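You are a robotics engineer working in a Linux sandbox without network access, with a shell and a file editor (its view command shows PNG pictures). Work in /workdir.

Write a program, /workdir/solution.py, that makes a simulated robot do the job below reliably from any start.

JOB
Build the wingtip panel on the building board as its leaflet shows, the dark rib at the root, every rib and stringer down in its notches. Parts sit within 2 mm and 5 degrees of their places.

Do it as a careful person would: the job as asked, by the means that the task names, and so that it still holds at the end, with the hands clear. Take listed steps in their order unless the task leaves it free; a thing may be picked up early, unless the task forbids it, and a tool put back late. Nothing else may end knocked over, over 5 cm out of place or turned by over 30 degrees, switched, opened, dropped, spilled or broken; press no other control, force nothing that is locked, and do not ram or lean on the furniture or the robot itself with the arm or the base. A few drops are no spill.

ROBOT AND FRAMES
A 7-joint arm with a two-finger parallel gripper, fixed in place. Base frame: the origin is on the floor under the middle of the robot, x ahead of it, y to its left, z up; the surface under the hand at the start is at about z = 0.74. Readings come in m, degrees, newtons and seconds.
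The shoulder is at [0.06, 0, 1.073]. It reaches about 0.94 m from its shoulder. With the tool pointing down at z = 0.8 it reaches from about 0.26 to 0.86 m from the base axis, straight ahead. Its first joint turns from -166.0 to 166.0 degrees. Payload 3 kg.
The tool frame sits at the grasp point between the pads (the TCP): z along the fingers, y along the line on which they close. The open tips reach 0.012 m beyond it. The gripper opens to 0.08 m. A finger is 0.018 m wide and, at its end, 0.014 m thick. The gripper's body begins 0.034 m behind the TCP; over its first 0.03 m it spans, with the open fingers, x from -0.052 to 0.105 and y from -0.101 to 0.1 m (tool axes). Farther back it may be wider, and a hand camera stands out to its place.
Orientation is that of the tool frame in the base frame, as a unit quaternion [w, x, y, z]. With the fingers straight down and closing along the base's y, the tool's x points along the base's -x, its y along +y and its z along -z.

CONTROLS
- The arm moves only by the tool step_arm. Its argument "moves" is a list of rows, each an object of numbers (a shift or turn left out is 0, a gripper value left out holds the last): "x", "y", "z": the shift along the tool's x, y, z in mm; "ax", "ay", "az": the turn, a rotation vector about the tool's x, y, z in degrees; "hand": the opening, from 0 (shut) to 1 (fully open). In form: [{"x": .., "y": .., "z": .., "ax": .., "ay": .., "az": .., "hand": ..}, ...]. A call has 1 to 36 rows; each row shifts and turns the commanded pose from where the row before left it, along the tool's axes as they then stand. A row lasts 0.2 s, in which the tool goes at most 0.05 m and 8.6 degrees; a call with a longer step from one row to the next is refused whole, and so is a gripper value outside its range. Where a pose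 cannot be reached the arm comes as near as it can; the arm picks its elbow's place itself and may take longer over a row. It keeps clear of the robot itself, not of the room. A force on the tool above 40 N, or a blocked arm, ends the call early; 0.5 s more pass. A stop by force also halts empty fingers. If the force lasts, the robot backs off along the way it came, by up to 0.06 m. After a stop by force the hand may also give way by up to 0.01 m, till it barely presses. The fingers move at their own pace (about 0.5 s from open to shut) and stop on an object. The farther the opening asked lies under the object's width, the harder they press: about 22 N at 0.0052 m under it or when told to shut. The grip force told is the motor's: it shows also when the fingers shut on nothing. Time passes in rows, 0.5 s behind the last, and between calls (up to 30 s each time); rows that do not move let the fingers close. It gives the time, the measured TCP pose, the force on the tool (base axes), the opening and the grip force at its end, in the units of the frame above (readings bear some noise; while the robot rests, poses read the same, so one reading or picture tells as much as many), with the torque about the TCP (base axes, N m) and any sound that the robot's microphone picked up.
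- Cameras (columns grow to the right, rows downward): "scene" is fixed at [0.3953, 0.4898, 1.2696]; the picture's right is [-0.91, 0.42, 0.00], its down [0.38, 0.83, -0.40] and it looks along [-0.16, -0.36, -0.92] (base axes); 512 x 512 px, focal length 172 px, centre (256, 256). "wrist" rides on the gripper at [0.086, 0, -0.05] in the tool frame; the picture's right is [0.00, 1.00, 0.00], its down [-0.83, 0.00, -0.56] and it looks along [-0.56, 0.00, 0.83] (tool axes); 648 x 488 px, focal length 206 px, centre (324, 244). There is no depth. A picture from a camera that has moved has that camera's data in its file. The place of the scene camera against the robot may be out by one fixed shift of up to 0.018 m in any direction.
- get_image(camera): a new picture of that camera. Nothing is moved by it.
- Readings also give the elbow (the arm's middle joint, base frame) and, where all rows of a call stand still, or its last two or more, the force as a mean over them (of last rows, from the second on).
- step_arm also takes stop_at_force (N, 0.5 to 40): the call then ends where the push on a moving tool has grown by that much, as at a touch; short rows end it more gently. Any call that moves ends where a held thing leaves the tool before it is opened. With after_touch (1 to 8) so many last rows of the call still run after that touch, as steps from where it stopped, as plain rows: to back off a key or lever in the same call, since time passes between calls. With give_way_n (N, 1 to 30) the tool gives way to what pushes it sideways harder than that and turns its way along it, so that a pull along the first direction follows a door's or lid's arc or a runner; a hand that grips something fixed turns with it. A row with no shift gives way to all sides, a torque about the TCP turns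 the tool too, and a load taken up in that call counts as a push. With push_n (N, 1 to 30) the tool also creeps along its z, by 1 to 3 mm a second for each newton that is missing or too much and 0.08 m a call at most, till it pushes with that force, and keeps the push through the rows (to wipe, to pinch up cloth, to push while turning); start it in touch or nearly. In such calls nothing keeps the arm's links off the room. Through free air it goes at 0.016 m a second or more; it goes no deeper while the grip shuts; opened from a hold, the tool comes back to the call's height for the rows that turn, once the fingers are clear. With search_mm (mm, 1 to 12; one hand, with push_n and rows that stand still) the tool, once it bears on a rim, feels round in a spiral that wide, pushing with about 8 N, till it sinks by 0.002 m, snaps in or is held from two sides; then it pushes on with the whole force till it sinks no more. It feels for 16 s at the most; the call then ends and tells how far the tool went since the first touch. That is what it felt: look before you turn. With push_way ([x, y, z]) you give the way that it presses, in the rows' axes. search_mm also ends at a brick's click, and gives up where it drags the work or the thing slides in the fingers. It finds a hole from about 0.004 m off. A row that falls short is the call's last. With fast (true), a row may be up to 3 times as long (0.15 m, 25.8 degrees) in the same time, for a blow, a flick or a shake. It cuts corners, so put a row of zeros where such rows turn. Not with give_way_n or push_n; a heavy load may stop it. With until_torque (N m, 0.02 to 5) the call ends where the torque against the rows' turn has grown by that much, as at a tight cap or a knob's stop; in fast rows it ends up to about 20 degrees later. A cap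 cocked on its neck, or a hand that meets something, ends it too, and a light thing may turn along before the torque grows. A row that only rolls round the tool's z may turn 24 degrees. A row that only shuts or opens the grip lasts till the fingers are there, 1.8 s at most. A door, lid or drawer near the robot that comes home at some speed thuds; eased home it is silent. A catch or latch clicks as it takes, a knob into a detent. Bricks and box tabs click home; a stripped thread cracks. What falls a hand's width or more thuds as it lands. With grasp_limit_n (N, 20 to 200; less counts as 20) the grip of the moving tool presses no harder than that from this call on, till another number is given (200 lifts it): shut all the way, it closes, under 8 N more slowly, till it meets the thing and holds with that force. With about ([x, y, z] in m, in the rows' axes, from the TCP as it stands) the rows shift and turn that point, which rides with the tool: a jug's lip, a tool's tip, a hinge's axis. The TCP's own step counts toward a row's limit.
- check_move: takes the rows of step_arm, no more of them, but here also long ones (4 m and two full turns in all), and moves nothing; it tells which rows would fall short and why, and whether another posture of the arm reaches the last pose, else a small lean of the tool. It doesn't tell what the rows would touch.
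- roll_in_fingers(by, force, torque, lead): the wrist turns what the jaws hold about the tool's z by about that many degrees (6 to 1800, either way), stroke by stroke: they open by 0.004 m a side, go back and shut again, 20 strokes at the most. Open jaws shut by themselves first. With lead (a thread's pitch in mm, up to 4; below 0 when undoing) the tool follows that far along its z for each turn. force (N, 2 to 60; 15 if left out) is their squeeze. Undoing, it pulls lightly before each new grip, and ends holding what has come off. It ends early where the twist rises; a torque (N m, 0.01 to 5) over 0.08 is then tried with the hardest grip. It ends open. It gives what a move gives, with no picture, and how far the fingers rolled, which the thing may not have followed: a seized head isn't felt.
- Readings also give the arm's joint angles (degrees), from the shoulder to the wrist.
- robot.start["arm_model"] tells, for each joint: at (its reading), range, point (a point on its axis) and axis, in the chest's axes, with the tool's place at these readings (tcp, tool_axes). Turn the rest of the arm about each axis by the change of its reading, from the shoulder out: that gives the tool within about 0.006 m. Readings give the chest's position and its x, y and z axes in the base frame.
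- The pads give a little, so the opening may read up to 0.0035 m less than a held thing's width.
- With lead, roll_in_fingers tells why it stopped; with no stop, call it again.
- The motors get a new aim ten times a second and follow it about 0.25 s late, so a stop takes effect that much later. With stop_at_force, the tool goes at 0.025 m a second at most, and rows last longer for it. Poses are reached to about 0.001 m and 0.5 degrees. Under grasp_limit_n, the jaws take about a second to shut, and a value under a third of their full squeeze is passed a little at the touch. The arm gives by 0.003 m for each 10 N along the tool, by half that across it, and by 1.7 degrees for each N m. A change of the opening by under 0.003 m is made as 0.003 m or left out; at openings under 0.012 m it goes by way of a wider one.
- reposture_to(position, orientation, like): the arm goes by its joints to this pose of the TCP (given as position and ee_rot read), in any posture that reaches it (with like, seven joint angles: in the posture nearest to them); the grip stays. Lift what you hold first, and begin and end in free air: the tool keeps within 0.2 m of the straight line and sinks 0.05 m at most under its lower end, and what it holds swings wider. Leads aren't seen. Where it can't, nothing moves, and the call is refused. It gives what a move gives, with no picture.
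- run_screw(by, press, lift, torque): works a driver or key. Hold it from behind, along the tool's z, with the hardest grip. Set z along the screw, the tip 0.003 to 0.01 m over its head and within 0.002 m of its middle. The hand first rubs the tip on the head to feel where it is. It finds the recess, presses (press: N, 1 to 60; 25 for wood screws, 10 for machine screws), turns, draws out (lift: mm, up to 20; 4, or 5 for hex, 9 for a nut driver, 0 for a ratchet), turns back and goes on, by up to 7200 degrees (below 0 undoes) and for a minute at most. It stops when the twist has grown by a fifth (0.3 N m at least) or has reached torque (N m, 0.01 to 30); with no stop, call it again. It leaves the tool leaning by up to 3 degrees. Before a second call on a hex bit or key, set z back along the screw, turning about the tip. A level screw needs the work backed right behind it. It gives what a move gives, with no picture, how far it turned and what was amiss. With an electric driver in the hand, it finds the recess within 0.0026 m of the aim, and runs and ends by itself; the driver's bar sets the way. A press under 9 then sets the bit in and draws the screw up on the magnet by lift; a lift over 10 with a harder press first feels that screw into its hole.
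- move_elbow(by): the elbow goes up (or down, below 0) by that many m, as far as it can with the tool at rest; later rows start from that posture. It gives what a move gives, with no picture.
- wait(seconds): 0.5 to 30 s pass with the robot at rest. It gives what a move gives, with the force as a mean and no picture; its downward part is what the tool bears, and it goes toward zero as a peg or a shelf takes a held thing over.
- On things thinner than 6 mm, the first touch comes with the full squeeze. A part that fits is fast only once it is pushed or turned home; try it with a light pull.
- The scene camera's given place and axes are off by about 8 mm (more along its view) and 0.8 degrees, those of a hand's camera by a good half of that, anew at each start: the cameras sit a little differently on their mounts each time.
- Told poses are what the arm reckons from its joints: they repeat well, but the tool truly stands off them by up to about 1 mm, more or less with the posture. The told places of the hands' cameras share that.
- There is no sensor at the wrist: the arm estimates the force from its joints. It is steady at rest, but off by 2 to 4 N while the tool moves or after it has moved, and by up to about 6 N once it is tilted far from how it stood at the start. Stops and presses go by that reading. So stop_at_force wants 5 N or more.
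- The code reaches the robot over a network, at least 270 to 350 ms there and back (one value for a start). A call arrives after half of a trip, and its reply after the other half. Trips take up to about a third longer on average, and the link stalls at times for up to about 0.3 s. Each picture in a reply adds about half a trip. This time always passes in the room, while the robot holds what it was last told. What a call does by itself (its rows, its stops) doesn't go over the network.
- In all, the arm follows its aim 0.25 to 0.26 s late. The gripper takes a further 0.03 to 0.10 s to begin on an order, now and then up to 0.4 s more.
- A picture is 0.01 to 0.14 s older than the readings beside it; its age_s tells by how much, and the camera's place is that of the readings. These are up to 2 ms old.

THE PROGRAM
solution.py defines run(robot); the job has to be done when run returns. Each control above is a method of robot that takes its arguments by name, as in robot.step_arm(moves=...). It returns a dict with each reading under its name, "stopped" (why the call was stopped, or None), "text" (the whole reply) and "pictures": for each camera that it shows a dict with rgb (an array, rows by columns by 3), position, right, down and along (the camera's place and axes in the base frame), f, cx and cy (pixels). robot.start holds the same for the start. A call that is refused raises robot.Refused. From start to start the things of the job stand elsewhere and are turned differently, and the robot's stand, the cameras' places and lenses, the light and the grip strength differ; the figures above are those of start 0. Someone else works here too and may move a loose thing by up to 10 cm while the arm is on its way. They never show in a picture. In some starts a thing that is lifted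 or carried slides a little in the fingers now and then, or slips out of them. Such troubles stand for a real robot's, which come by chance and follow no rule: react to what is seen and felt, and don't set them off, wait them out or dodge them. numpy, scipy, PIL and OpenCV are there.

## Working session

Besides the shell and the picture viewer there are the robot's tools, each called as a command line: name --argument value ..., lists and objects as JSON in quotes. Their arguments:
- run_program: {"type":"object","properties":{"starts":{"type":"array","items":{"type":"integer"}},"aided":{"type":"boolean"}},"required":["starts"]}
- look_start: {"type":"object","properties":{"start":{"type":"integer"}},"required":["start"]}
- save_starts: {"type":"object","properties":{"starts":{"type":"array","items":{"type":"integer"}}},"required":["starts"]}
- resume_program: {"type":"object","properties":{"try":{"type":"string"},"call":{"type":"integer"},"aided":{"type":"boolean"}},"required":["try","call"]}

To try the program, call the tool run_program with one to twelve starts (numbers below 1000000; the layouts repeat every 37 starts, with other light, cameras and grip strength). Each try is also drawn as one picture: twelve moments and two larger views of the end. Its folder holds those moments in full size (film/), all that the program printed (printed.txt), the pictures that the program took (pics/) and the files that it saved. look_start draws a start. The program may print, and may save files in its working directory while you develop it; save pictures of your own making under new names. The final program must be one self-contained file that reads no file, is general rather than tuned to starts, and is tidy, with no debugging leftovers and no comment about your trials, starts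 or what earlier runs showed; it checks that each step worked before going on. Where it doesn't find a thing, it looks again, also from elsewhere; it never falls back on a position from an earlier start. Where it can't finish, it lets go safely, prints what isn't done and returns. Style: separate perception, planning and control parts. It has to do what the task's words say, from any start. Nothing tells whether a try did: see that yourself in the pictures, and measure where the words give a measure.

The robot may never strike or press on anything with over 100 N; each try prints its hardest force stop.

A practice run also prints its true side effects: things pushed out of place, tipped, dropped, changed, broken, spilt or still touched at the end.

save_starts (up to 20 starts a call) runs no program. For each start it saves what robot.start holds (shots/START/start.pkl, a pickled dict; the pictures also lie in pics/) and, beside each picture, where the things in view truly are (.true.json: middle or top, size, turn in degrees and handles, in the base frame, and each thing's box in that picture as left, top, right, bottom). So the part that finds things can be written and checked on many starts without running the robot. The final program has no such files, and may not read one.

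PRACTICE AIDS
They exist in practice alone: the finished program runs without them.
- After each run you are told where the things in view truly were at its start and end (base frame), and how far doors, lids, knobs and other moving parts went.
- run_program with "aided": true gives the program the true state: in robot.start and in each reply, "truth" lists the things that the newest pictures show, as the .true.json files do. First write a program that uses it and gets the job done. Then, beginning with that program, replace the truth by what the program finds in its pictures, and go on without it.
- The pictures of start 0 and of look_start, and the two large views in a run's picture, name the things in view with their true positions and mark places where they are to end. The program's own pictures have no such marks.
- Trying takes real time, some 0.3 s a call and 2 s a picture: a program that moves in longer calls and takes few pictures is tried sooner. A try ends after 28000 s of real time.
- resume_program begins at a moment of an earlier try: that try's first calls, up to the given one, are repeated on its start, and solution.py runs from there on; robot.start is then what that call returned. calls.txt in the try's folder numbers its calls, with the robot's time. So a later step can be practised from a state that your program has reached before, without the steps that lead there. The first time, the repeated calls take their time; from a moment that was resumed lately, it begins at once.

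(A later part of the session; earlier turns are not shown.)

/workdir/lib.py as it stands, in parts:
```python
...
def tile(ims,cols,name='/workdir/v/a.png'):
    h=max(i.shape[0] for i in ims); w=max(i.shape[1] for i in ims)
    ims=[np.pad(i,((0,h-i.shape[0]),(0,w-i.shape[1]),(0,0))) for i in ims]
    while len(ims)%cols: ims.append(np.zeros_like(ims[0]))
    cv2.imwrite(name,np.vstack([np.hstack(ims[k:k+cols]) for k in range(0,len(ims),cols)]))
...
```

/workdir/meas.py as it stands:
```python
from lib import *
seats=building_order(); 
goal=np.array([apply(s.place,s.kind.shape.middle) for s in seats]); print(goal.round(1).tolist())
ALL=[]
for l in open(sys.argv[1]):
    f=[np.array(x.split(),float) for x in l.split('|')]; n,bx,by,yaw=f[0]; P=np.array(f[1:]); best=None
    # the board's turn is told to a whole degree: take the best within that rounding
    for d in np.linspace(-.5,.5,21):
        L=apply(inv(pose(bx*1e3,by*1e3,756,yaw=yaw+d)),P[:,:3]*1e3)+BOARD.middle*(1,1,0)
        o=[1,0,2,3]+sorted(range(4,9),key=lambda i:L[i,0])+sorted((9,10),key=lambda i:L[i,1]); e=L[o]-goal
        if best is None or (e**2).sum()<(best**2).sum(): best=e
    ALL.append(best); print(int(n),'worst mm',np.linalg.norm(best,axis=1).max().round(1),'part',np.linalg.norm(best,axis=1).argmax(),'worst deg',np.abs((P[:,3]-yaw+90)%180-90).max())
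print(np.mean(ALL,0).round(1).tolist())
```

run_program --starts '[109,110,111,112,113,114,115,116,117,118,119,120]'

```text
start 109: the program ran to its end; ended at 523 s after 343 calls; force stops 0; side effects: none; picture: runs/051_start109/film.png
truly, at the start (base frame, m): building board middle [0.309, 0.496, 0.752], turned -47.0 degrees; leading edge strip middle [0.511, 0.319, 0.763], turned 60.0 degrees; trailing edge strip middle [0.55, 0.297, 0.759], turned 60.0 degrees; slotted spar middle [0.643, 0.244, 0.765], turned 60.0 degrees; dark root rib middle [0.088, 0.721, 0.763], turned -51.0 degrees; wing rib middle [0.045, 0.773, 0.763], turned -51.0 degrees; wing rib middle [0.023, 0.799, 0.763], turned -51.0 degrees; wing rib middle [0.066, 0.747, 0.763], turned -51.0 degrees; wing rib middle [0.11, 0.694, 0.763], turned -51.0 degrees; wing rib middle [0.131, 0.668, 0.763], turned -51.0 degrees; square stringer middle [0.584, 0.277, 0.757], turned 60.0 degrees; square stringer middle [0.613, 0.261, 0.757], turned 60.0 degrees; leaflet middle [0.468, 0.675, 0.873], turned -45.0 degrees; strip rest middle [0.576, 0.282, 0.751], turned 60.0 degrees
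truly, at the end (base frame, m): building board middle [0.309, 0.496, 0.752], turned -47.0 degrees; leading edge strip middle [0.363, 0.547, 0.765], turned -47.0 degrees; trailing edge strip middle [0.255, 0.445, 0.761], turned -47.0 degrees; slotted spar middle [0.324, 0.509, 0.767], turned 134.0 degrees; dark root rib middle [0.213, 0.598, 0.771], turned -46.0 degrees; wing rib middle [0.252, 0.557, 0.771], turned -47.0 degrees; wing rib middle [0.329, 0.476, 0.771], turned -47.0 degrees; wing rib middle [0.368, 0.436, 0.771], turned -47.0 degrees; wing rib middle [0.407, 0.395, 0.771], turned -47.0 degrees; wing rib middle [0.291, 0.516, 0.771], turned -47.0 degrees; square stringer middle [0.295, 0.482, 0.775], turned 134.0 degrees; square stringer middle [0.342, 0.527, 0.781], turned 134.0 degrees; leaflet middle [0.468, 0.675, 0.873], turned -45.0 degrees; strip rest middle [0.576, 0.282, 0.751], turned 60.0 degrees
the panel is built

start 110: the program ran to its end; ended at 497 s after 318 calls; force stops 0; side effects: none; picture: runs/051_start110/film.png
truly, at the start (base frame, m): building board middle [0.37, 0.487, 0.752], turned -42.0 degrees; leading edge strip middle [0.62, 0.342, 0.763], turned 53.0 degrees; trailing edge strip middle [0.656, 0.314, 0.759], turned 53.0 degrees; slotted spar middle [0.742, 0.249, 0.765], turned 53.0 degrees; dark root rib middle [0.102, 0.697, 0.763], turned -60.0 degrees; wing rib middle [0.068, 0.755, 0.763], turned -60.0 degrees; wing rib middle [0.051, 0.785, 0.763], turned -60.0 degrees; wing rib middle [0.085, 0.726, 0.763], turned -60.0 degrees; wing rib middle [0.119, 0.667, 0.763], turned -60.0 degrees; wing rib middle [0.136, 0.638, 0.763], turned -60.0 degrees; square stringer middle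 [0.688, 0.29, 0.757], turned 53.0 degrees; square stringer middle [0.714, 0.27, 0.757], turned 53.0 degrees; leaflet middle [0.538, 0.698, 0.873], turned -45.0 degrees; rib holder middle [0.093, 0.711, 0.747], turned -60.0 degrees
truly, at the end (base frame, m): building board middle [0.37, 0.487, 0.752], turned -42.0 degrees; leading edge strip middle [0.419, 0.542, 0.765], turned -42.0 degrees; trailing edge strip middle [0.32, 0.432, 0.761], turned -42.0 degrees; slotted spar middle [0.383, 0.502, 0.767], turned 138.0 degrees; dark root rib middle [0.266, 0.582, 0.771], turned -42.0 degrees; wing rib middle [0.432, 0.432, 0.771], turned -42.0 degrees; wing rib middle [0.308, 0.544, 0.771], turned -42.0 degrees; wing rib middle [0.391, 0.469, 0.771], turned -42.0 degrees; wing rib middle [0.474, 0.394, 0.771], turned -42.0 degrees; wing rib middle [0.35, 0.507, 0.771], turned -42.0 degrees; square stringer middle [0.356, 0.473, 0.775], turned 138.0 degrees; square stringer middle [0.4, 0.521, 0.781], turned 138.0 degrees; strip rest middle [0.68, 0.296, 0.751], turned 53.0 degrees; leaflet middle [0.538, 0.698, 0.873], turned -45.0 degrees
the panel is built

start 111: the program ran to its end; ended at 528 s after 335 calls; force stops 0; side effects: none; picture: runs/051_start111/film.png
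truly, at the start (base frame, m): building board middle [0.396, 0.425, 0.752], turned -51.0 degrees; leading edge strip middle [0.718, 0.159, 0.749], turned 43.0 degrees; trailing edge strip middle [0.601, 0.247, 0.759], turned 45.0 degrees; slotted spar middle [0.748, 0.124, 0.751], turned -130.0 degrees; dark root rib middle [0.174, 0.65, 0.763], turned -68.0 degrees; wing rib middle [0.149, 0.713, 0.763], turned -68.0 degrees; wing rib middle [0.136, 0.744, 0.763], turned -68.0 degrees; wing rib middle [0.162, 0.681, 0.763], turned -68.0 degrees; wing rib middle [0.187, 0.618, 0.763], turned -68.0 degrees; wing rib middle [0.2, 0.587, 0.763], turned -68.0 degrees; square stringer middle [0.629, 0.219, 0.757], turned 45.0 degrees; square stringer middle [0.653, 0.196, 0.757], turned 45.0 degrees; rib holder middle [0.168, 0.666, 0.747], turned -68.0 degrees
truly, at the end (base frame, m): building board middle [0.396, 0.425, 0.752], turned -51.0 degrees; leading edge strip middle [0.453, 0.472, 0.765], turned -51.0 degrees; trailing edge strip middle [0.337, 0.379, 0.761], turned -51.0 degrees; slotted spar middle [0.411, 0.438, 0.767], turned -51.0 degrees; dark root rib middle [0.308, 0.535, 0.771], turned -51.0 degrees; wing rib middle [0.448, 0.36, 0.771], turned -51.0 degrees; wing rib middle [0.413, 0.404, 0.771], turned -52.0 degrees; wing rib middle [0.483, 0.316, 0.771], turned -51.0 degrees; wing rib middle [0.378, 0.448, 0.771], turned -51.0 degrees; wing rib middle [0.343, 0.492, 0.771], turned -51.0 degrees; square stringer middle [0.38, 0.413, 0.775], turned 129.0 degrees; square stringer middle [0.431, 0.453, 0.781], turned 128.0 degrees; leaflet middle [0.577, 0.61, 0.873], turned -46.0 degrees; strip rest middle [0.622, 0.226, 0.751], turned 45.0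 degrees; rib holder middle [0.168, 0.666, 0.747], turned -68.0 degrees
the panel is built

start 112: the program ran to its end; ended at 646 s after 391 calls; force stops 0; side effects: none; picture: runs/051_start112/film.png
truly, at the start (base frame, m): building board middle [0.363, 0.397, 0.752], turned -39.0 degrees; leading edge strip middle [0.536, 0.181, 0.763], turned 56.0 degrees; trailing edge strip middle [0.573, 0.156, 0.759], turned 56.0 degrees; slotted spar middle [0.743, 0.11, 0.751], turned -138.0 degrees; dark root rib middle [0.124, 0.639, 0.763], turned -76.0 degrees; wing rib middle [0.108, 0.705, 0.763], turned -76.0 degrees; wing rib middle [0.1, 0.738, 0.763], turned -76.0 degrees; wing rib middle [0.116, 0.672, 0.763], turned -76.0 degrees; wing rib middle [0.132, 0.606, 0.763], turned -76.0 degrees; wing rib middle [0.14, 0.573, 0.763], turned -76.0 degrees; square stringer middle [0.607, 0.134, 0.757], turned 56.0 degrees; square stringer middle [0.634, 0.116, 0.757], turned 56.0 degrees; strip rest middle [0.598, 0.14, 0.751], turned 56.0 degrees
truly, at the end (base frame, m): building board middle [0.363, 0.397, 0.752], turned -39.0 degrees; leading edge strip middle [0.41, 0.454, 0.765], turned -39.0 degrees; trailing edge strip middle [0.316, 0.339, 0.761], turned -39.0 degrees; slotted spar middle [0.376, 0.412, 0.767], turned -39.0 degrees; dark root rib middle [0.255, 0.485, 0.771], turned -39.0 degrees; wing rib middle [0.386, 0.38, 0.771], turned -39.0 degrees; wing rib middle [0.342, 0.415, 0.771], turned -39.0 degrees; wing rib middle [0.473, 0.309, 0.771], turned -39.0 degrees; wing rib middle [0.299, 0.45, 0.771], turned -39.0 degrees; wing rib middle [0.429, 0.344, 0.771], turned -39.0 degrees; square stringer middle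 [0.351, 0.381, 0.775], turned 141.0 degrees; square stringer middle [0.391, 0.432, 0.781], turned 141.0 degrees; strip rest middle [0.598, 0.14, 0.751], turned 56.0 degrees; leaflet middle [0.553, 0.594, 0.873], turned -45.0 degrees
the rib has slipped out of the fingers
the panel is built

start 113: the program ran to its end; ended at 641 s after 433 calls; force stops 0; side effects: none; picture: runs/051_start113/film.png
truly, at the start (base frame, m): building board middle [0.468, 0.435, 0.752], turned -47.0 degrees; leading edge strip middle [0.585, 0.227, 0.763], turned 46.0 degrees; trailing edge strip middle [0.649, 0.217, 0.759], turned 41.0 degrees; slotted spar middle [0.744, 0.089, 0.759], turned 23.0 degrees; dark root rib middle [0.252, 0.709, 0.763], turned -13.0 degrees; wing rib middle [0.186, 0.724, 0.763], turned -13.0 degrees; wing rib middle [0.153, 0.732, 0.763], turned -13.0 degrees; wing rib middle [0.219, 0.717, 0.763], turned -13.0 degrees; wing rib middle [0.285, 0.701, 0.763], turned -13.0 degrees; wing rib middle [0.318, 0.693, 0.763], turned -13.0 degrees; square stringer middle [0.676, 0.187, 0.757], turned 41.0 degrees; square stringer middle [0.698, 0.162, 0.757], turned 41.0 degrees; leaflet middle [0.641, 0.592, 0.873], turned -45.0 degrees; strip rest middle [0.669, 0.194, 0.751], turned 41.0 degrees
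truly, at the end (base frame, m): building board middle [0.468, 0.435, 0.752], turned -47.0 degrees; leading edge strip middle [0.522, 0.486, 0.765], turned -47.0 degrees; trailing edge strip middle [0.413, 0.385, 0.761], turned -47.0 degrees; slotted spar middle [0.482, 0.449, 0.767], turned 133.0 degrees; dark root rib middle [0.373, 0.539, 0.771], turned -47.0 degrees; wing rib middle [0.526, 0.375, 0.771], turned -47.0 degrees; wing rib middle [0.488, 0.416, 0.771], turned -47.0 degrees; wing rib middle [0.565, 0.334, 0.771], turned -47.0 degrees; wing rib middle [0.411, 0.498, 0.771], turned -47.0 degrees; wing rib middle [0.45, 0.457, 0.771], turned -47.0 degrees; square stringer middle [0.501, 0.466, 0.781], turned 133.0 degrees; square stringer middle [0.453, 0.422, 0.775], turned 133.0 degrees; strip rest middle [0.669, 0.194, 0.751], turned 41.0 degrees; leaflet middle [0.641, 0.592, 0.873], turned -45.0 degrees
the leading edge does not go into its seat
the panel is built

start 114: the program ran to its end; ended at 564 s after 347 calls; force stops 0; side effects: none; picture: runs/051_start114/film.png
truly, at the start (base frame, m): building board middle [0.433, 0.484, 0.752], turned -44.0 degrees; leading edge strip middle [0.612, 0.271, 0.763], turned 67.0 degrees; trailing edge strip middle [0.654, 0.254, 0.759], turned 67.0 degrees; slotted spar middle [0.753, 0.213, 0.765], turned 67.0 degrees; dark root rib middle [0.256, 0.743, 0.763], turned -35.0 degrees; wing rib middle [0.2, 0.781, 0.763], turned -35.0 degrees; wing rib middle [0.172, 0.801, 0.763], turned -35.0 degrees; wing rib middle [0.228, 0.762, 0.763], turned -35.0 degrees; wing rib middle [0.284, 0.724, 0.763], turned -35.0 degrees; wing rib middle [0.312, 0.704, 0.763], turned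 -35.0 degrees; square stringer middle [0.691, 0.239, 0.757], turned 67.0 degrees; square stringer middle [0.721, 0.226, 0.757], turned 67.0 degrees; strip rest middle [0.681, 0.243, 0.751], turned 67.0 degrees
truly, at the end (base frame, m): building board middle [0.433, 0.484, 0.752], turned -44.0 degrees; leading edge strip middle [0.484, 0.537, 0.765], turned -44.0 degrees; trailing edge strip middle [0.381, 0.431, 0.761], turned -44.0 degrees; slotted spar middle [0.446, 0.498, 0.767], turned 136.0 degrees; dark root rib middle [0.333, 0.582, 0.771], turned -44.0 degrees; wing rib middle [0.493, 0.426, 0.771], turned -44.0 degrees; wing rib middle [0.413, 0.504, 0.771], turned -44.0 degrees; wing rib middle [0.453, 0.465, 0.771], turned -44.0 degrees; wing rib middle [0.533, 0.387, 0.771], turned -44.0 degrees; wing rib middle [0.373, 0.543, 0.771], turned -44.0 degrees; square stringer middle [0.418, 0.469, 0.775], turned 136.0 degrees; square stringer middle [0.464, 0.516, 0.781], turned 136.0 degrees; strip rest middle [0.681, 0.243, 0.751], turned 67.0 degrees; leaflet middle [0.583, 0.724, 0.873], turned -46.0 degrees
the panel is built

start 115: the program ran to its end; ended at 528 s after 334 calls; force stops 0; side effects: none; picture: runs/051_start115/film.png
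truly, at the start (base frame, m): building board middle [0.437, 0.407, 0.752], turned 139.0 degrees; leading edge strip middle [0.616, 0.235, 0.763], turned 55.0 degrees; trailing edge strip middle [0.653, 0.21, 0.759], turned 55.0 degrees; slotted spar middle [0.777, 0.105, 0.751], turned -137.0 degrees; dark root rib middle [0.182, 0.635, 0.763], turned -70.0 degrees; wing rib middle [0.159, 0.699, 0.763], turned -70.0 degrees; wing rib middle [0.148, 0.731, 0.763], turned -70.0 degrees; wing rib middle [0.17, 0.667, 0.763], turned -70.0 degrees; wing rib middle [0.193, 0.603, 0.763], turned -70.0 degrees; wing rib middle [0.205, 0.571, 0.763], turned -70.0 degrees; square stringer middle [0.686, 0.187, 0.757], turned 55.0 degrees; square stringer middle [0.713, 0.168, 0.757], turned 55.0 degrees; strip rest middle [0.678, 0.192, 0.751], turned 55.0 degrees
truly, at the end (base frame, m): building board middle [0.437, 0.407, 0.752], turned 139.0 degrees; leading edge strip middle [0.389, 0.351, 0.765], turned 139.0 degrees; trailing edge strip middle [0.486, 0.464, 0.761], turned 139.0 degrees; slotted spar middle [0.424, 0.393, 0.767], turned -41.0 degrees; dark root rib middle [0.543, 0.316, 0.771], turned 139.0 degrees; wing rib middle [0.331, 0.499, 0.771], turned 139.0 degrees; wing rib middle [0.458, 0.389, 0.771], turned 139.0 degrees; wing rib middle [0.416, 0.426, 0.771], turned 139.0 degrees; wing rib middle [0.501, 0.352, 0.771], turned 139.0 degrees; wing rib middle [0.373, 0.462, 0.771], turned 139.0 degrees; square stringer middle [0.451, 0.423, 0.775], turned 139.0 degrees; square stringer middle [0.408, 0.374, 0.781], turned 139.0 degrees; rib holder middle [0.176, 0.651, 0.747], turned -70.0 degrees; leaflet middle [0.573, 0.662, 0.873], turned -45.0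 degrees
the panel is built

start 116: the program ran to its end; ended at 522 s after 334 calls; force stops 0; side effects: none; picture: runs/051_start116/film.png
truly, at the start (base frame, m): building board middle [0.405, 0.504, 0.752], turned -41.0 degrees; leading edge strip middle [0.546, 0.292, 0.763], turned 42.0 degrees; trailing edge strip middle [0.576, 0.259, 0.759], turned 42.0 degrees; slotted spar middle [0.649, 0.179, 0.765], turned 42.0 degrees; dark root rib middle [0.131, 0.693, 0.763], turned -60.0 degrees; wing rib middle [0.097, 0.751, 0.763], turned -60.0 degrees; wing rib middle [0.08, 0.781, 0.763], turned -60.0 degrees; wing rib middle [0.114, 0.722, 0.763], turned -60.0 degrees; wing rib middle [0.148, 0.663, 0.763], turned -60.0 degrees; wing rib middle [0.165, 0.634, 0.763], turned -60.0 degrees; square stringer middle [0.603, 0.23, 0.757], turned 42.0 degrees; square stringer middle [0.626, 0.205, 0.757], turned 42.0 degrees; strip rest middle [0.597, 0.237, 0.751], turned 42.0 degrees
truly, at the end (base frame, m): building board middle [0.405, 0.504, 0.752], turned -41.0 degrees; leading edge strip middle [0.454, 0.56, 0.765], turned -41.0 degrees; trailing edge strip middle [0.357, 0.448, 0.761], turned -41.0 degrees; slotted spar middle [0.419, 0.519, 0.767], turned 139.0 degrees; dark root rib middle [0.301, 0.597, 0.771], turned -41.0 degrees; wing rib middle [0.385, 0.523, 0.771], turned -41.0 degrees; wing rib middle [0.469, 0.45, 0.771], turned -41.0 degrees; wing rib middle [0.427, 0.486, 0.771], turned -41.0 degrees; wing rib middle [0.512, 0.413, 0.771], turned -41.0 degrees; wing rib middle [0.343, 0.56, 0.771], turned -41.0 degrees; square stringer middle [0.391, 0.49, 0.775], turned 139.0 degrees; square stringer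 middle [0.435, 0.538, 0.781], turned 139.0 degrees; leaflet middle [0.561, 0.674, 0.873], turned -45.0 degrees; rib holder middle [0.122, 0.707, 0.747], turned -60.0 degrees
the panel is built

start 117: the program ran to its end; ended at 594 s after 354 calls; force stops 0; side effects: none; picture: runs/051_start117/film.png
truly, at the start (base frame, m): building board middle [0.386, 0.509, 0.752], turned -49.0 degrees; leading edge strip middle [0.549, 0.291, 0.763], turned 36.0 degrees; trailing edge strip middle [0.575, 0.254, 0.759], turned 36.0 degrees; slotted spar middle [0.639, 0.167, 0.765], turned 36.0 degrees; dark root rib middle [0.106, 0.709, 0.763], turned -37.0 degrees; wing rib middle [0.051, 0.75, 0.763], turned -37.0 degrees; wing rib middle [0.024, 0.77, 0.763], turned -37.0 degrees; wing rib middle [0.079, 0.729, 0.763], turned -37.0 degrees; wing rib middle [0.133, 0.689, 0.763], turned -37.0 degrees; wing rib middle [0.16, 0.668, 0.763], turned -37.0 degrees; square stringer middle [0.599, 0.222, 0.757], turned 36.0 degrees; square stringer middle [0.618, 0.195, 0.757], turned 36.0 degrees; rib holder middle [0.092, 0.719, 0.747], turned -37.0 degrees
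truly, at the end (base frame, m): building board middle [0.386, 0.509, 0.752], turned -49.0 degrees; leading edge strip middle [0.442, 0.558, 0.765], turned -49.0 degrees; trailing edge strip middle [0.33, 0.461, 0.761], turned -49.0 degrees; slotted spar middle [0.401, 0.523, 0.767], turned 131.0 degrees; dark root rib middle [0.296, 0.617, 0.771], turned -50.0 degrees; wing rib middle [0.405, 0.489, 0.771], turned -49.0 degrees; wing rib middle [0.332, 0.574, 0.771], turned -50.0 degrees; wing rib middle [0.478, 0.404, 0.771], turned -50.0 degrees; wing rib middle [0.441, 0.446, 0.771], turned -49.0 degrees; wing rib middle [0.369, 0.531, 0.771], turned -50.0 degrees; square stringer middle [0.371, 0.497, 0.775], turned 130.0 degrees; square stringer middle [0.42, 0.539, 0.781], turned 130.0 degrees; leaflet middle [0.538, 0.697, 0.873], turned -44.0 degrees; strip rest middle [0.593, 0.23, 0.751], turned 36.0 degrees; rib holder middle [0.092, 0.719, 0.747], turned -37.0 degrees
the panel is built

start 118: the program ran to its end; ended at 589 s after 336 calls; force stops 0; side effects: none; picture: runs/051_start118/film.png
truly, at the start (base frame, m): building board middle [0.428, 0.543, 0.752], turned -46.0 degrees; leading edge strip middle [0.677, 0.408, 0.763], turned 48.0 degrees; trailing edge strip middle [0.711, 0.378, 0.759], turned 48.0 degrees; slotted spar middle [0.791, 0.306, 0.765], turned 48.0 degrees; dark root rib middle [0.155, 0.744, 0.763], turned -36.0 degrees; wing rib middle [0.1, 0.784, 0.763], turned -36.0 degrees; wing rib middle [0.072, 0.804, 0.763], turned -36.0 degrees; wing rib middle [0.127, 0.764, 0.763], turned -36.0 degrees; wing rib middle [0.182, 0.724, 0.763], turned -36.0 degrees; wing rib middle [0.21, 0.704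, 0.763], turned -36.0 degrees; square stringer middle [0.74, 0.351, 0.757], turned 48.0 degrees; square stringer middle [0.765, 0.329, 0.757], turned 48.0 degrees; rib holder middle [0.141, 0.754, 0.747], turned -36.0 degrees
truly, at the end (base frame, m): building board middle [0.428, 0.543, 0.752], turned -46.0 degrees; leading edge strip middle [0.481, 0.595, 0.765], turned -46.0 degrees; trailing edge strip middle [0.375, 0.491, 0.761], turned -46.0 degrees; slotted spar middle [0.442, 0.557, 0.767], turned 134.0 degrees; dark root rib middle [0.331, 0.644, 0.771], turned -46.0 degrees; wing rib middle [0.487, 0.483, 0.771], turned -46.0 degrees; wing rib middle [0.37, 0.604, 0.771], turned -46.0 degrees; wing rib middle [0.526, 0.444, 0.771], turned -46.0 degrees; wing rib middle [0.448, 0.524, 0.771], turned -46.0 degrees; wing rib middle [0.409, 0.564, 0.771], turned -46.0 degrees; square stringer middle [0.459, 0.575, 0.781], turned 134.0 degrees; square stringer middle [0.413, 0.529, 0.775], turned 134.0 degrees; leaflet middle [0.568, 0.726, 0.873], turned -44.0 degrees; strip rest middle [0.733, 0.358, 0.751], turned 48.0 degrees
the panel is built

start 119: the program ran to its end; ended at 554 s after 356 calls; force stops 0; side effects: none; picture: runs/051_start119/film.png
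truly, at the start (base frame, m): building board middle [0.302, 0.465, 0.752], turned -46.0 degrees; leading edge strip middle [0.463, 0.315, 0.763], turned 45.0 degrees; trailing edge strip middle [0.495, 0.283, 0.759], turned 45.0 degrees; slotted spar middle [0.645, 0.225, 0.751], turned 47.0 degrees; dark root rib middle [0.036, 0.685, 0.763], turned -66.0 degrees; wing rib middle [0.008, 0.747, 0.763], turned -66.0 degrees; wing rib middle [-0.005, 0.779, 0.763], turned -66.0 degrees; wing rib middle [0.022, 0.716, 0.763], turned -66.0 degrees; wing rib middle [0.049, 0.654, 0.763], turned -66.0 degrees; wing rib middle [0.063, 0.623, 0.763], turned -66.0 degrees; square stringer middle [0.523, 0.255, 0.757], turned 45.0 degrees; square stringer middle [0.547, 0.231, 0.757], turned 45.0 degrees; strip rest middle [0.516, 0.262, 0.751], turned 45.0 degrees; leaflet middle [0.421, 0.679, 0.873], turned -49.0 degrees
truly, at the end (base frame, m): building board middle [0.302, 0.465, 0.752], turned -46.0 degrees; leading edge strip middle [0.355, 0.516, 0.765], turned -46.0 degrees; trailing edge strip middle [0.249, 0.413, 0.761], turned -46.0 degrees; slotted spar middle [0.317, 0.479, 0.767], turned 134.0 degrees; dark root rib middle [0.206, 0.566, 0.771], turned -46.0 degrees; wing rib middle [0.401, 0.365, 0.771], turned -46.0 degrees; wing rib middle [0.245, 0.526, 0.771], turned -46.0 degrees; wing rib middle [0.323, 0.446, 0.771], turned -46.0 degrees; wing rib middle [0.362, 0.406, 0.771], turned -46.0 degrees; wing rib middle [0.284, 0.486, 0.771], turned -46.0 degrees; square stringer middle [0.288, 0.451, 0.775], turned 134.0 degrees; square stringer middle [0.334, 0.497, 0.781], turned 134.0 degrees; strip rest middle [0.516, 0.262, 0.751], turned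 45.0 degrees; leaflet middle [0.421, 0.679, 0.873], turned -49.0 degrees
the panel is built

start 120: the program ran to its end; ended at 564 s after 349 calls; force stops 0; side effects: none; picture: runs/051_start120/film.png
truly, at the start (base frame, m): building board middle [0.562, 0.127, 0.752], turned -95.0 degrees; leading edge strip middle [0.558, -0.111, 0.763], turned 0.0 degrees; trailing edge strip middle [0.558, -0.156, 0.759], turned 0.0 degrees; slotted spar middle [0.579, -0.319, 0.751], turned -176.0 degrees; dark root rib middle [0.547, 0.474, 0.763], turned -78.0 degrees; wing rib middle [0.532, 0.541, 0.763], turned -78.0 degrees; wing rib middle [0.525, 0.574, 0.763], turned -78.0 degrees; wing rib middle [0.54, 0.507, 0.763], turned -78.0 degrees; wing rib middle [0.554, 0.441, 0.763], turned -78.0 degrees; wing rib middle [0.561, 0.408, 0.763], turned -78.0 degrees; square stringer middle [0.558, -0.196, 0.757], turned 0.0 degrees; square stringer middle [0.558, -0.229, 0.757], turned 0.0 degrees; strip rest middle [0.558, -0.186, 0.751], turned 0.0 degrees
truly, at the end (base frame, m): building board middle [0.562, 0.127, 0.752], turned -95.0 degrees; leading edge strip middle [0.636, 0.121, 0.765], turned -95.0 degrees; trailing edge strip middle [0.488, 0.133, 0.761], turned -95.0 degrees; slotted spar middle [0.582, 0.125, 0.767], turned -95.0 degrees; dark root rib middle [0.575, 0.266, 0.771], turned -95.0 degrees; wing rib middle [0.556, 0.043, 0.771], turned -95.0 degrees; wing rib middle [0.552, -0.013, 0.771], turned -95.0 degrees; wing rib middle [0.57, 0.211, 0.771], turned -95.0 degrees; wing rib middle [0.561, 0.099, 0.771], turned -95.0 degrees; wing rib middle [0.566, 0.155, 0.771], turned -95.0 degrees; square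 stringer middle [0.542, 0.129, 0.775], turned 85.0 degrees; square stringer middle [0.607, 0.123, 0.781], turned 85.0 degrees; leaflet middle [0.8, 0.13, 0.873], turned -89.0 degrees; strip rest middle [0.558, -0.186, 0.751], turned 0.0 degrees; rib holder middle [0.543, 0.491, 0.747], turned -78.0 degrees
the panel is built
```

```bash
cd /workdir && cat > v/m51.txt <<'EOF'
109 .309 .496 -47|.363 .547 .765 -47|.255 .445 .761 -47|.324 .509 .767 134|.213 .598 .771 -46|.252 .557 .771 -47|.329 .476 .771 -47|.368 .436 .771 -47|.407 .395 .771 -47|.291 .516 .771 -47|.295 .482 .775 134|.342 .527 .781 134
110 .37 .487 -42|.419 .542 .765 -42|.32 .432 .761 -42|.383 .502 .767 138|.266 .582 .771 -42|.432 .432 .771 -42|.308 .544 .771 -42|.391 .469 .771 -42|.474 .394 .771 -42|.35 .507 .771 -42|.356 .473 .775 138|.4 .521 .781 138
111 .396 .425 -51|.453 .472 .765 -51|.337 .379 .761 -51|.411 .438 .767 -51|.308 .535 .771 -51|.448 .36 .771 -51|.413 .404 .771 -52|.483 .316 .771 -51|.378 .448 .771 -51|.343 .492 .771 -51|.38 .413 .775 129|.431 .453 .781 128
112 .363 .397 -39|.41 .454 .765 -39|.316 .339 .761 -39|.376 .412 .767 -39|.255 .485 .771 -39|.386 .38 .771 -39|.342 .415 .771 -39|.473 .309 .771 -39|.299 .45 .771 -39|.429 .344 .771 -39|.351 .381 .775 141|.391 .432 .781 141
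113 .468 .435 -47|.522 .486 .765 -47|.413 .385 .761 -47|.482 .449 .767 133|.373 .539 .771 -47|.526 .375 .771 -47|.488 .416 .771 -47|.565 .334 .771 -47|.411 .498 .771 -47|.45 .457 .771 -47|.501 .466 .781 133|.453 .422 .775 133
114 .433 .484 -44|.484 .537 .765 -44|.381 .431 .761 -44|.446 .498 .767 136|.333 .582 .771 -44|.493 .426 .771 -44|.413 .504 .771 -44|.453 .465 .771 -44|.533 .387 .771 -44|.373 .543 .771 -44|.418 .469 .775 136|.464 .516 .781 136
115 .437 .407 139|.389 .351 .765 139|.486 .464 .761 139|.424 .393 .767 -41|.543 .316 .771 139|.331 .499 .771 139|.458 .389 .771 139|.416 .426 .771 139|.501 .352 .771 139|.373 .462 .771 139|.451 .423 .775 139|.408 .374 .781 139
116 .405 .504 -41|.454 .56 .765 -41|.357 .448 .761 -41|.419 .519 .767 139|.301 .597 .771 -41|.385 .523 .771 -41|.469 .45 .771 -41|.427 .486 .771 -41|.512 .413 .771 -41|.343 .56 .771 -41|.391 .49 .775 139|.435 .538 .781 139
117 .386 .509 -49|.442 .558 .765 -49|.33 .461 .761 -49|.401 .523 .767 131|.296 .617 .771 -50|.405 .489 .771 -49|.332 .574 .771 -50|.478 .404 .771 -50|.441 .446 .771 -49|.369 .531 .771 -50|.371 .497 .775 130|.42 .539 .781 130
118 .428 .543 -46|.481 .595 .765 -46|.375 .491 .761 -46|.442 .557 .767 134|.331 .644 .771 -46|.487 .483 .771 -46|.37 .604 .771 -46|.526 .444 .771 -46|.448 .524 .771 -46|.409 .564 .771 -46|.459 .575 .781 134|.413 .529 .775 134
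119 .302 .465 -46|.355 .516 .765 -46|.249 .413 .761 -46|.317 .479 .767 134|.206 .566 .771 -46|.401 .365 .771 -46|.245 .526 .771 -46|.323 .446 .771 -46|.362 .406 .771 -46|.284 .486 .771 -46|.288 .451 .775 134|.334 .497 .781 134
120 .562 .127 -95|.636 .121 .765 -95|.488 .133 .761 -95|.582 .125 .767 -95|.575 .266 .771 -95|.556 .043 .771 -95|.552 -.013 .771 -95|.57 .211 .771 -95|.561 .099 .771 -95|.566 .155 .771 -95|.542 .129 .775 85|.607 .123 .781 85
EOF
python3 meas.py v/m51.txt; python3 t32.py 051; cat t32.py; sed -n 1,5p runs/051_start113/calls.txt | cut -c1-220; ls runs/051_start113/pics | head -80 | tr '\n' ' '
```

```text
[[0.0, -75.0, 5.4], [0.0, 73.0, 9.5], [0.0, 19.0, 11.0], [-140.0, 0.0, 15.0], [-84.0, 0.0, 15.0], [-28.0, 0.0, 15.0], [28.0, 0.0, 15.0], [84.0, 0.0, 15.0], [140.0, 0.0, 15.0], [0.0, -21.0, 19.0], [0.0, 43.9, 24.9]]
109 worst mm 1.1 part 5 worst deg 1.0
110 worst mm 1.2 part 7 worst deg 0.0
111 worst mm 1.6 part 4 worst deg 1.0
112 worst mm 0.9 part 7 worst deg 0.0
113 worst mm 1.1 part 0 worst deg 0.0
114 worst mm 1.2 part 9 worst deg 0.0
115 worst mm 1.7 part 6 worst deg 0.0
116 worst mm 1.4 part 9 worst deg 0.0
117 worst mm 1.1 part 3 worst deg 1.0
118 worst mm 1.3 part 10 worst deg 0.0
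119 worst mm 0.9 part 7 worst deg 0.0
120 worst mm 0.7 part 8 worst deg 0.0
[[-0.1, -0.3, -0.4], [-0.2, 0.0, -0.5], [0.0, -0.1, 0.0], [-0.1, -0.1, 0.1], [-0.1, -0.1, 0.1], [0.0, 0.0, 0.1], [-0.1, -0.1, 0.1], [-0.2, -0.2, 0.1], [0.1, 0.0, 0.1], [-0.3, -0.1, 0.0], [-0.2, 0.1, 0.1]]
from lib import *
ims=[]
for d in sorted(glob.glob(f'runs/{sys.argv[1]}_start*')):
    fs=sorted(glob.glob(d+'/pics/*_wrist.png'),key=lambda f:int(f.split('/')[-1].split('_')[0]))
    im=cv2.imread(fs[-2])[20:330,60:590]; cv2.putText(im,d.split('start')[1],(5,20),0,0.7,(0,255,255),2); ims.append(im)
tile(ims,3)
1 0.2 s get_image
2 5.2 s step_arm
3 5.5 s get_image
4 10.4 s step_arm
5 10.7 s get_image
000_scene.json 000_scene.png 000_wrist.json 000_wrist.png 001_scene.json 001_scene.png 004_wrist.json 004_wrist.png 007_wrist.json 007_wrist.png 009_wrist.json 009_wrist.png 012_wrist.json 012_wrist.png 014_wrist.json 014_wrist.png 019_wrist.json 019_wrist.png 023_wrist.json 023_wrist.png 026_wrist.json 026_wrist.png 029_wrist.json 029_wrist.png 031_wrist.json 031_wrist.png 034_wrist.json 034_wrist.png 040_wrist.json 040_wrist.png 043_wrist.json 043_wrist.png 045_wrist.json 045_wrist.png 047_wrist.json 047_wrist.png 050_wrist.json 050_wrist.png 052_wrist.json 052_wrist.png 054_wrist.json 054_wrist.png 057_wrist.json 057_wrist.png 059_wrist.json 059_wrist.png 065_wrist.json 065_wrist.png 068_wrist.json 068_wrist.png 070_wrist.json 070_wrist.png 076_wrist.json 076_wrist.png 079_wrist.json 079_wrist.png 081_wrist.json 081_wrist.png 083_wrist.json 083_wrist.png 085_wrist.json 085_wrist.png 088_wrist.json 088_wrist.png 090_wrist.json 090_wrist.png 092_wrist.json 092_wrist.png 094_wrist.json 094_wrist.png 097_wrist.json 097_wrist.png 099_wrist.json 099_wrist.png 101_wrist.json 101_wrist.png 103_wrist.json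 103_wrist.png 106_wrist.json 106_wrist.png 
```

View /workdir/v/a.png

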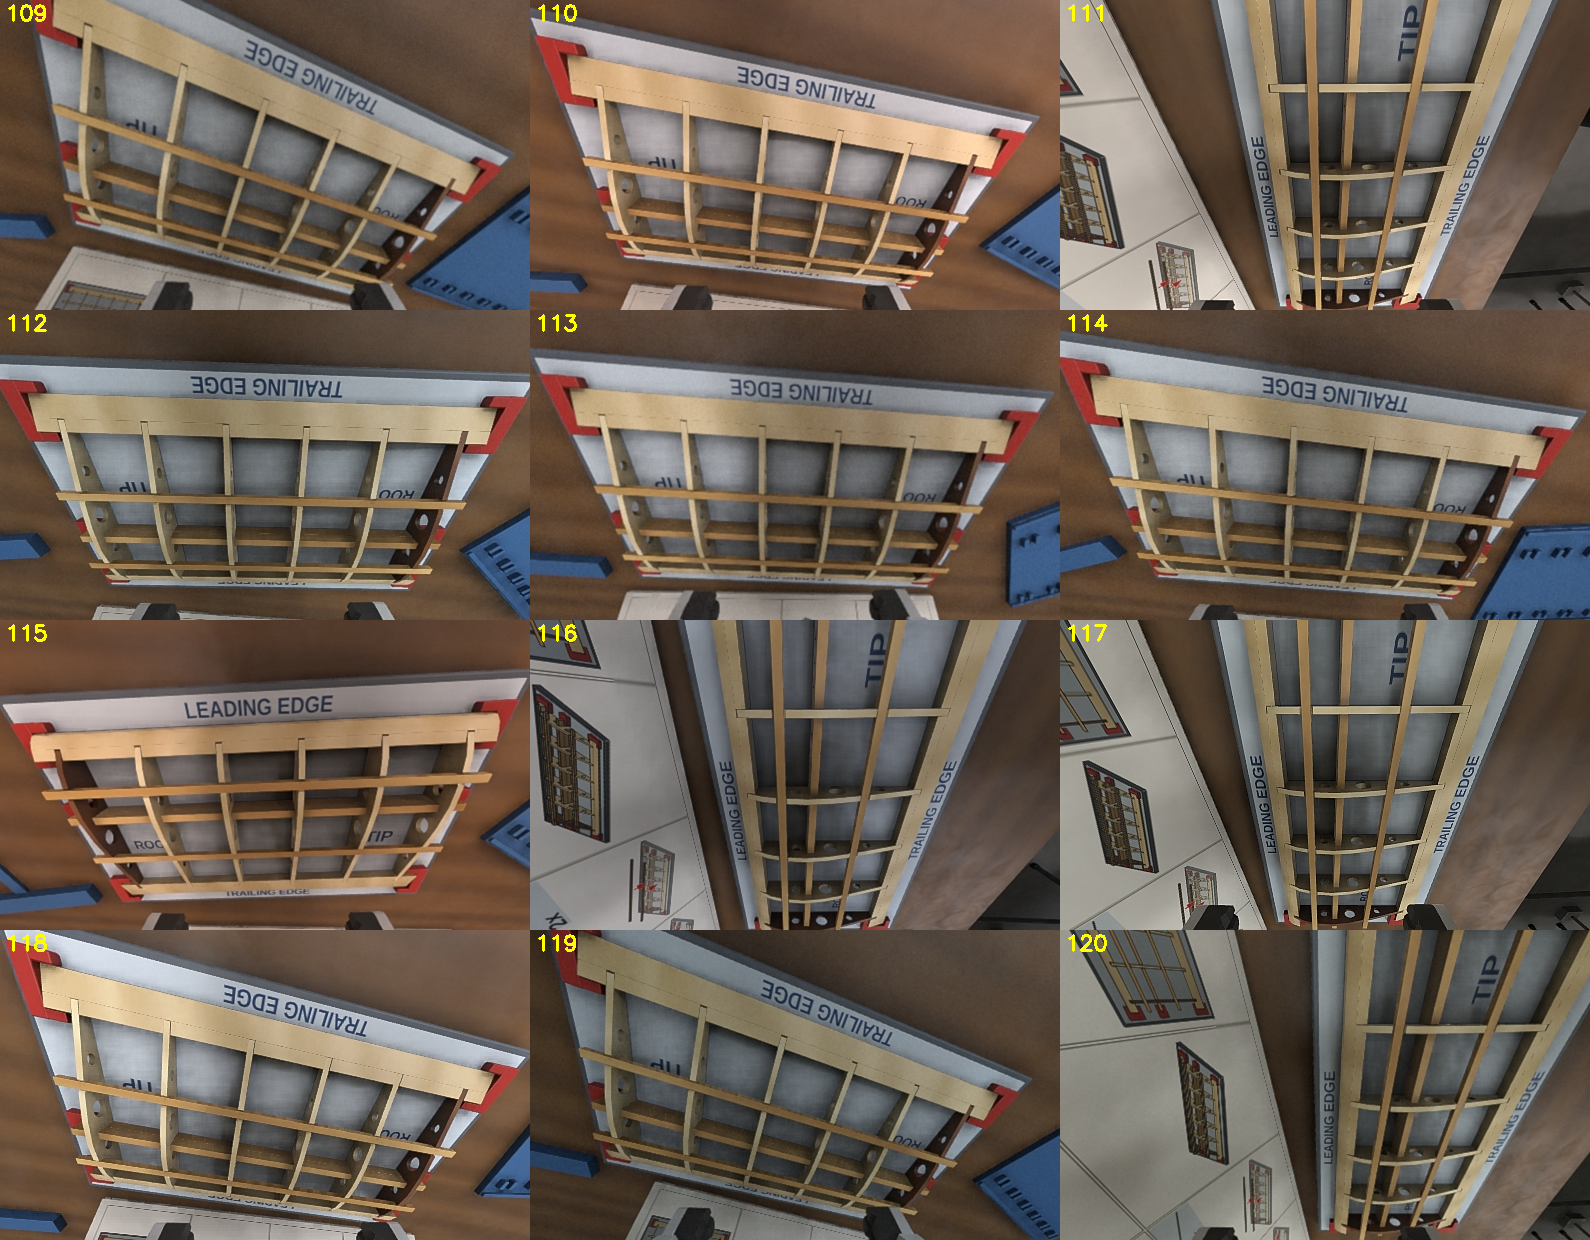

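View /workdir/runs/051_start113/film.png

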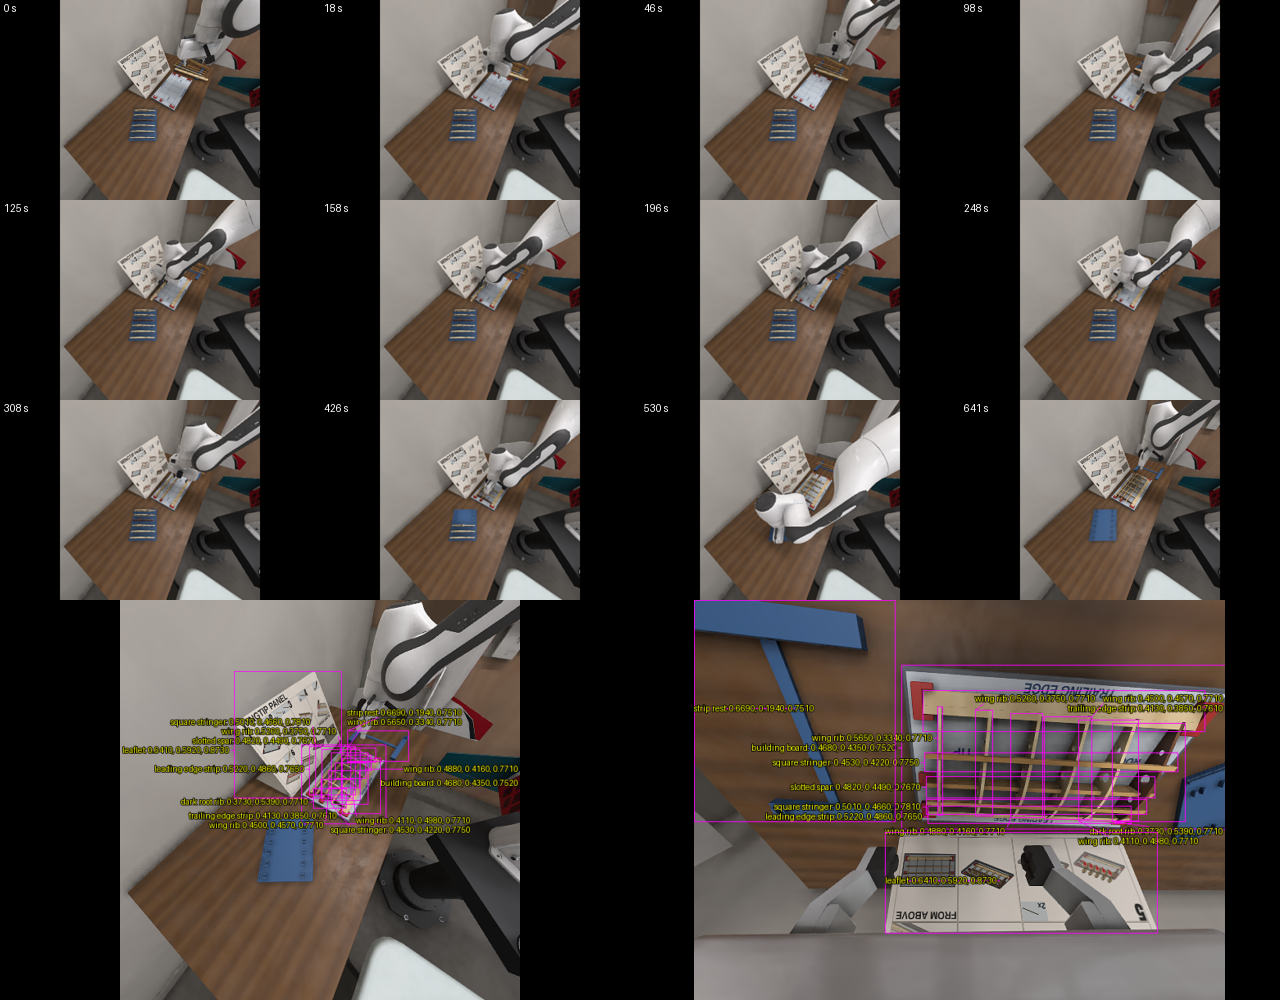

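```bash
cd /workdir && sed -n 60,200p runs/051_start113/calls.txt | awk '{printf "%s:%s:%s ", $1,$2,substr($4,1,1)}'; echo; python3 - <<'EOF'
from lib import *
d='runs/051_start113'
fs=sorted(glob.glob(d+'/pics/*_wrist.png'),key=lambda f:int(f.split('/')[-1].split('_')[0]))
fs=[f for f in fs if 65<=int(f.split('/')[-1].split('_')[0])<=200]
print([f.split('/')[-1][:3] for f in fs])
sel=[fs[i] for i in (0,1,2,4,6,12,20,-12,-9,-6,-3,-1)]
ims=[]
for f in sel:
    im=cv2.imread(f)[40:400,60:590].copy(); cv2.putText(im,f.split('/')[-1][:3],(5,20),0,0.7,(0,255,255),2); ims.append(im)
tile(ims,3)
EOF
```

```text
60:120.4:g 61:125.4:s 62:125.7:g 63:127.5:s 64:127.8:g 65:129.4:s 66:129.7:g 67:131.3:s 68:131.6:g 69:133.2:s 70:133.6:g 71:135.2:s 72:135.5:g 73:137.1:s 74:137.4:g 75:139.0:s 76:139.3:g 77:140.9:s 78:141.2:g 79:142.9:s 80:143.2:g 81:144.8:s 82:145.1:g 83:147.6:s 84:147.9:g 85:149.5:s 86:149.8:g 87:151.4:s 88:151.7:g 89:154.3:s 90:154.7:g 91:156.3:s 92:156.6:g 93:158.2:s 94:158.5:g 95:160.1:s 96:160.4:g 97:162.0:s 98:162.3:g 99:164.7:s 100:165.0:g 101:166.8:s 102:167.1:g 103:168.7:s 104:169.1:g 105:170.7:s 106:171.0:g 107:172.6:s 108:172.9:g 109:175.3:s 110:175.6:g 111:177.3:s 112:177.6:g 113:179.3:s 114:179.6:g 115:181.2:s 116:181.6:g 117:184.0:s 118:184.3:g 119:185.9:s 120:186.2:g 121:187.8:s 122:188.1:g 123:189.7:s 124:190.0:g 125:191.7:s 126:192.0:g 127:193.6:s 128:193.9:g 129:195.5:s 130:195.8:g 131:197.4:s 132:197.7:g 133:199.3:s 134:199.6:g 135:202.1:s 136:203.5:s 137:204.9:s 138:206.3:s 139:207.7:s 140:208.0:g 141:209.6:s 142:211.0:s 143:213.4:s 144:214.6:s 145:216.4:s 146:220.4:s 147:221.7:s 148:222.0:g 149:225.2:s 150:225.5:g 151:235.7:s 152:236.0:g 153:239.4:s 154:239.7:g 155:243.2:s 156:243.5:g 157:244.8:s 158:247.2:s 159:248.4:s 160:250.0:s 161:250.3:g 162:252.4:s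 163:252.8:g 164:254.5:s 165:254.8:g 166:256.6:s 167:256.9:g 168:259.2:s 169:259.5:g 170:261.1:s 171:262.6:s 172:264.2:s 173:266.0:s 174:266.3:g 175:268.2:s 176:268.5:g 177:273.2:s 178:273.5:g 179:275.0:s 180:277.4:s 181:278.6:s 182:280.2:s 183:280.5:g 184:286.1:s 185:286.4:g 186:288.1:s 187:288.4:g 188:290.0:s 189:290.3:g 190:292.0:s 191:292.3:g 192:294.0:s 193:294.3:g 194:297.3:s 195:297.6:g 196:299.0:s 197:300.2:s 198:302.1:s 199:303.4:s 200:303.8:g 
['065', '068', '070', '076', '079', '081', '083', '085', '088', '090', '092', '094', '097', '099', '101', '103', '106', '108', '110', '112', '115', '117', '119', '121', '124', '126', '128', '130', '132', '135', '137', '139', '141', '144', '146', '148', '150', '152', '154', '157', '159', '166', '175', '177', '180', '182', '184', '190', '192', '194', '196', '198']
```

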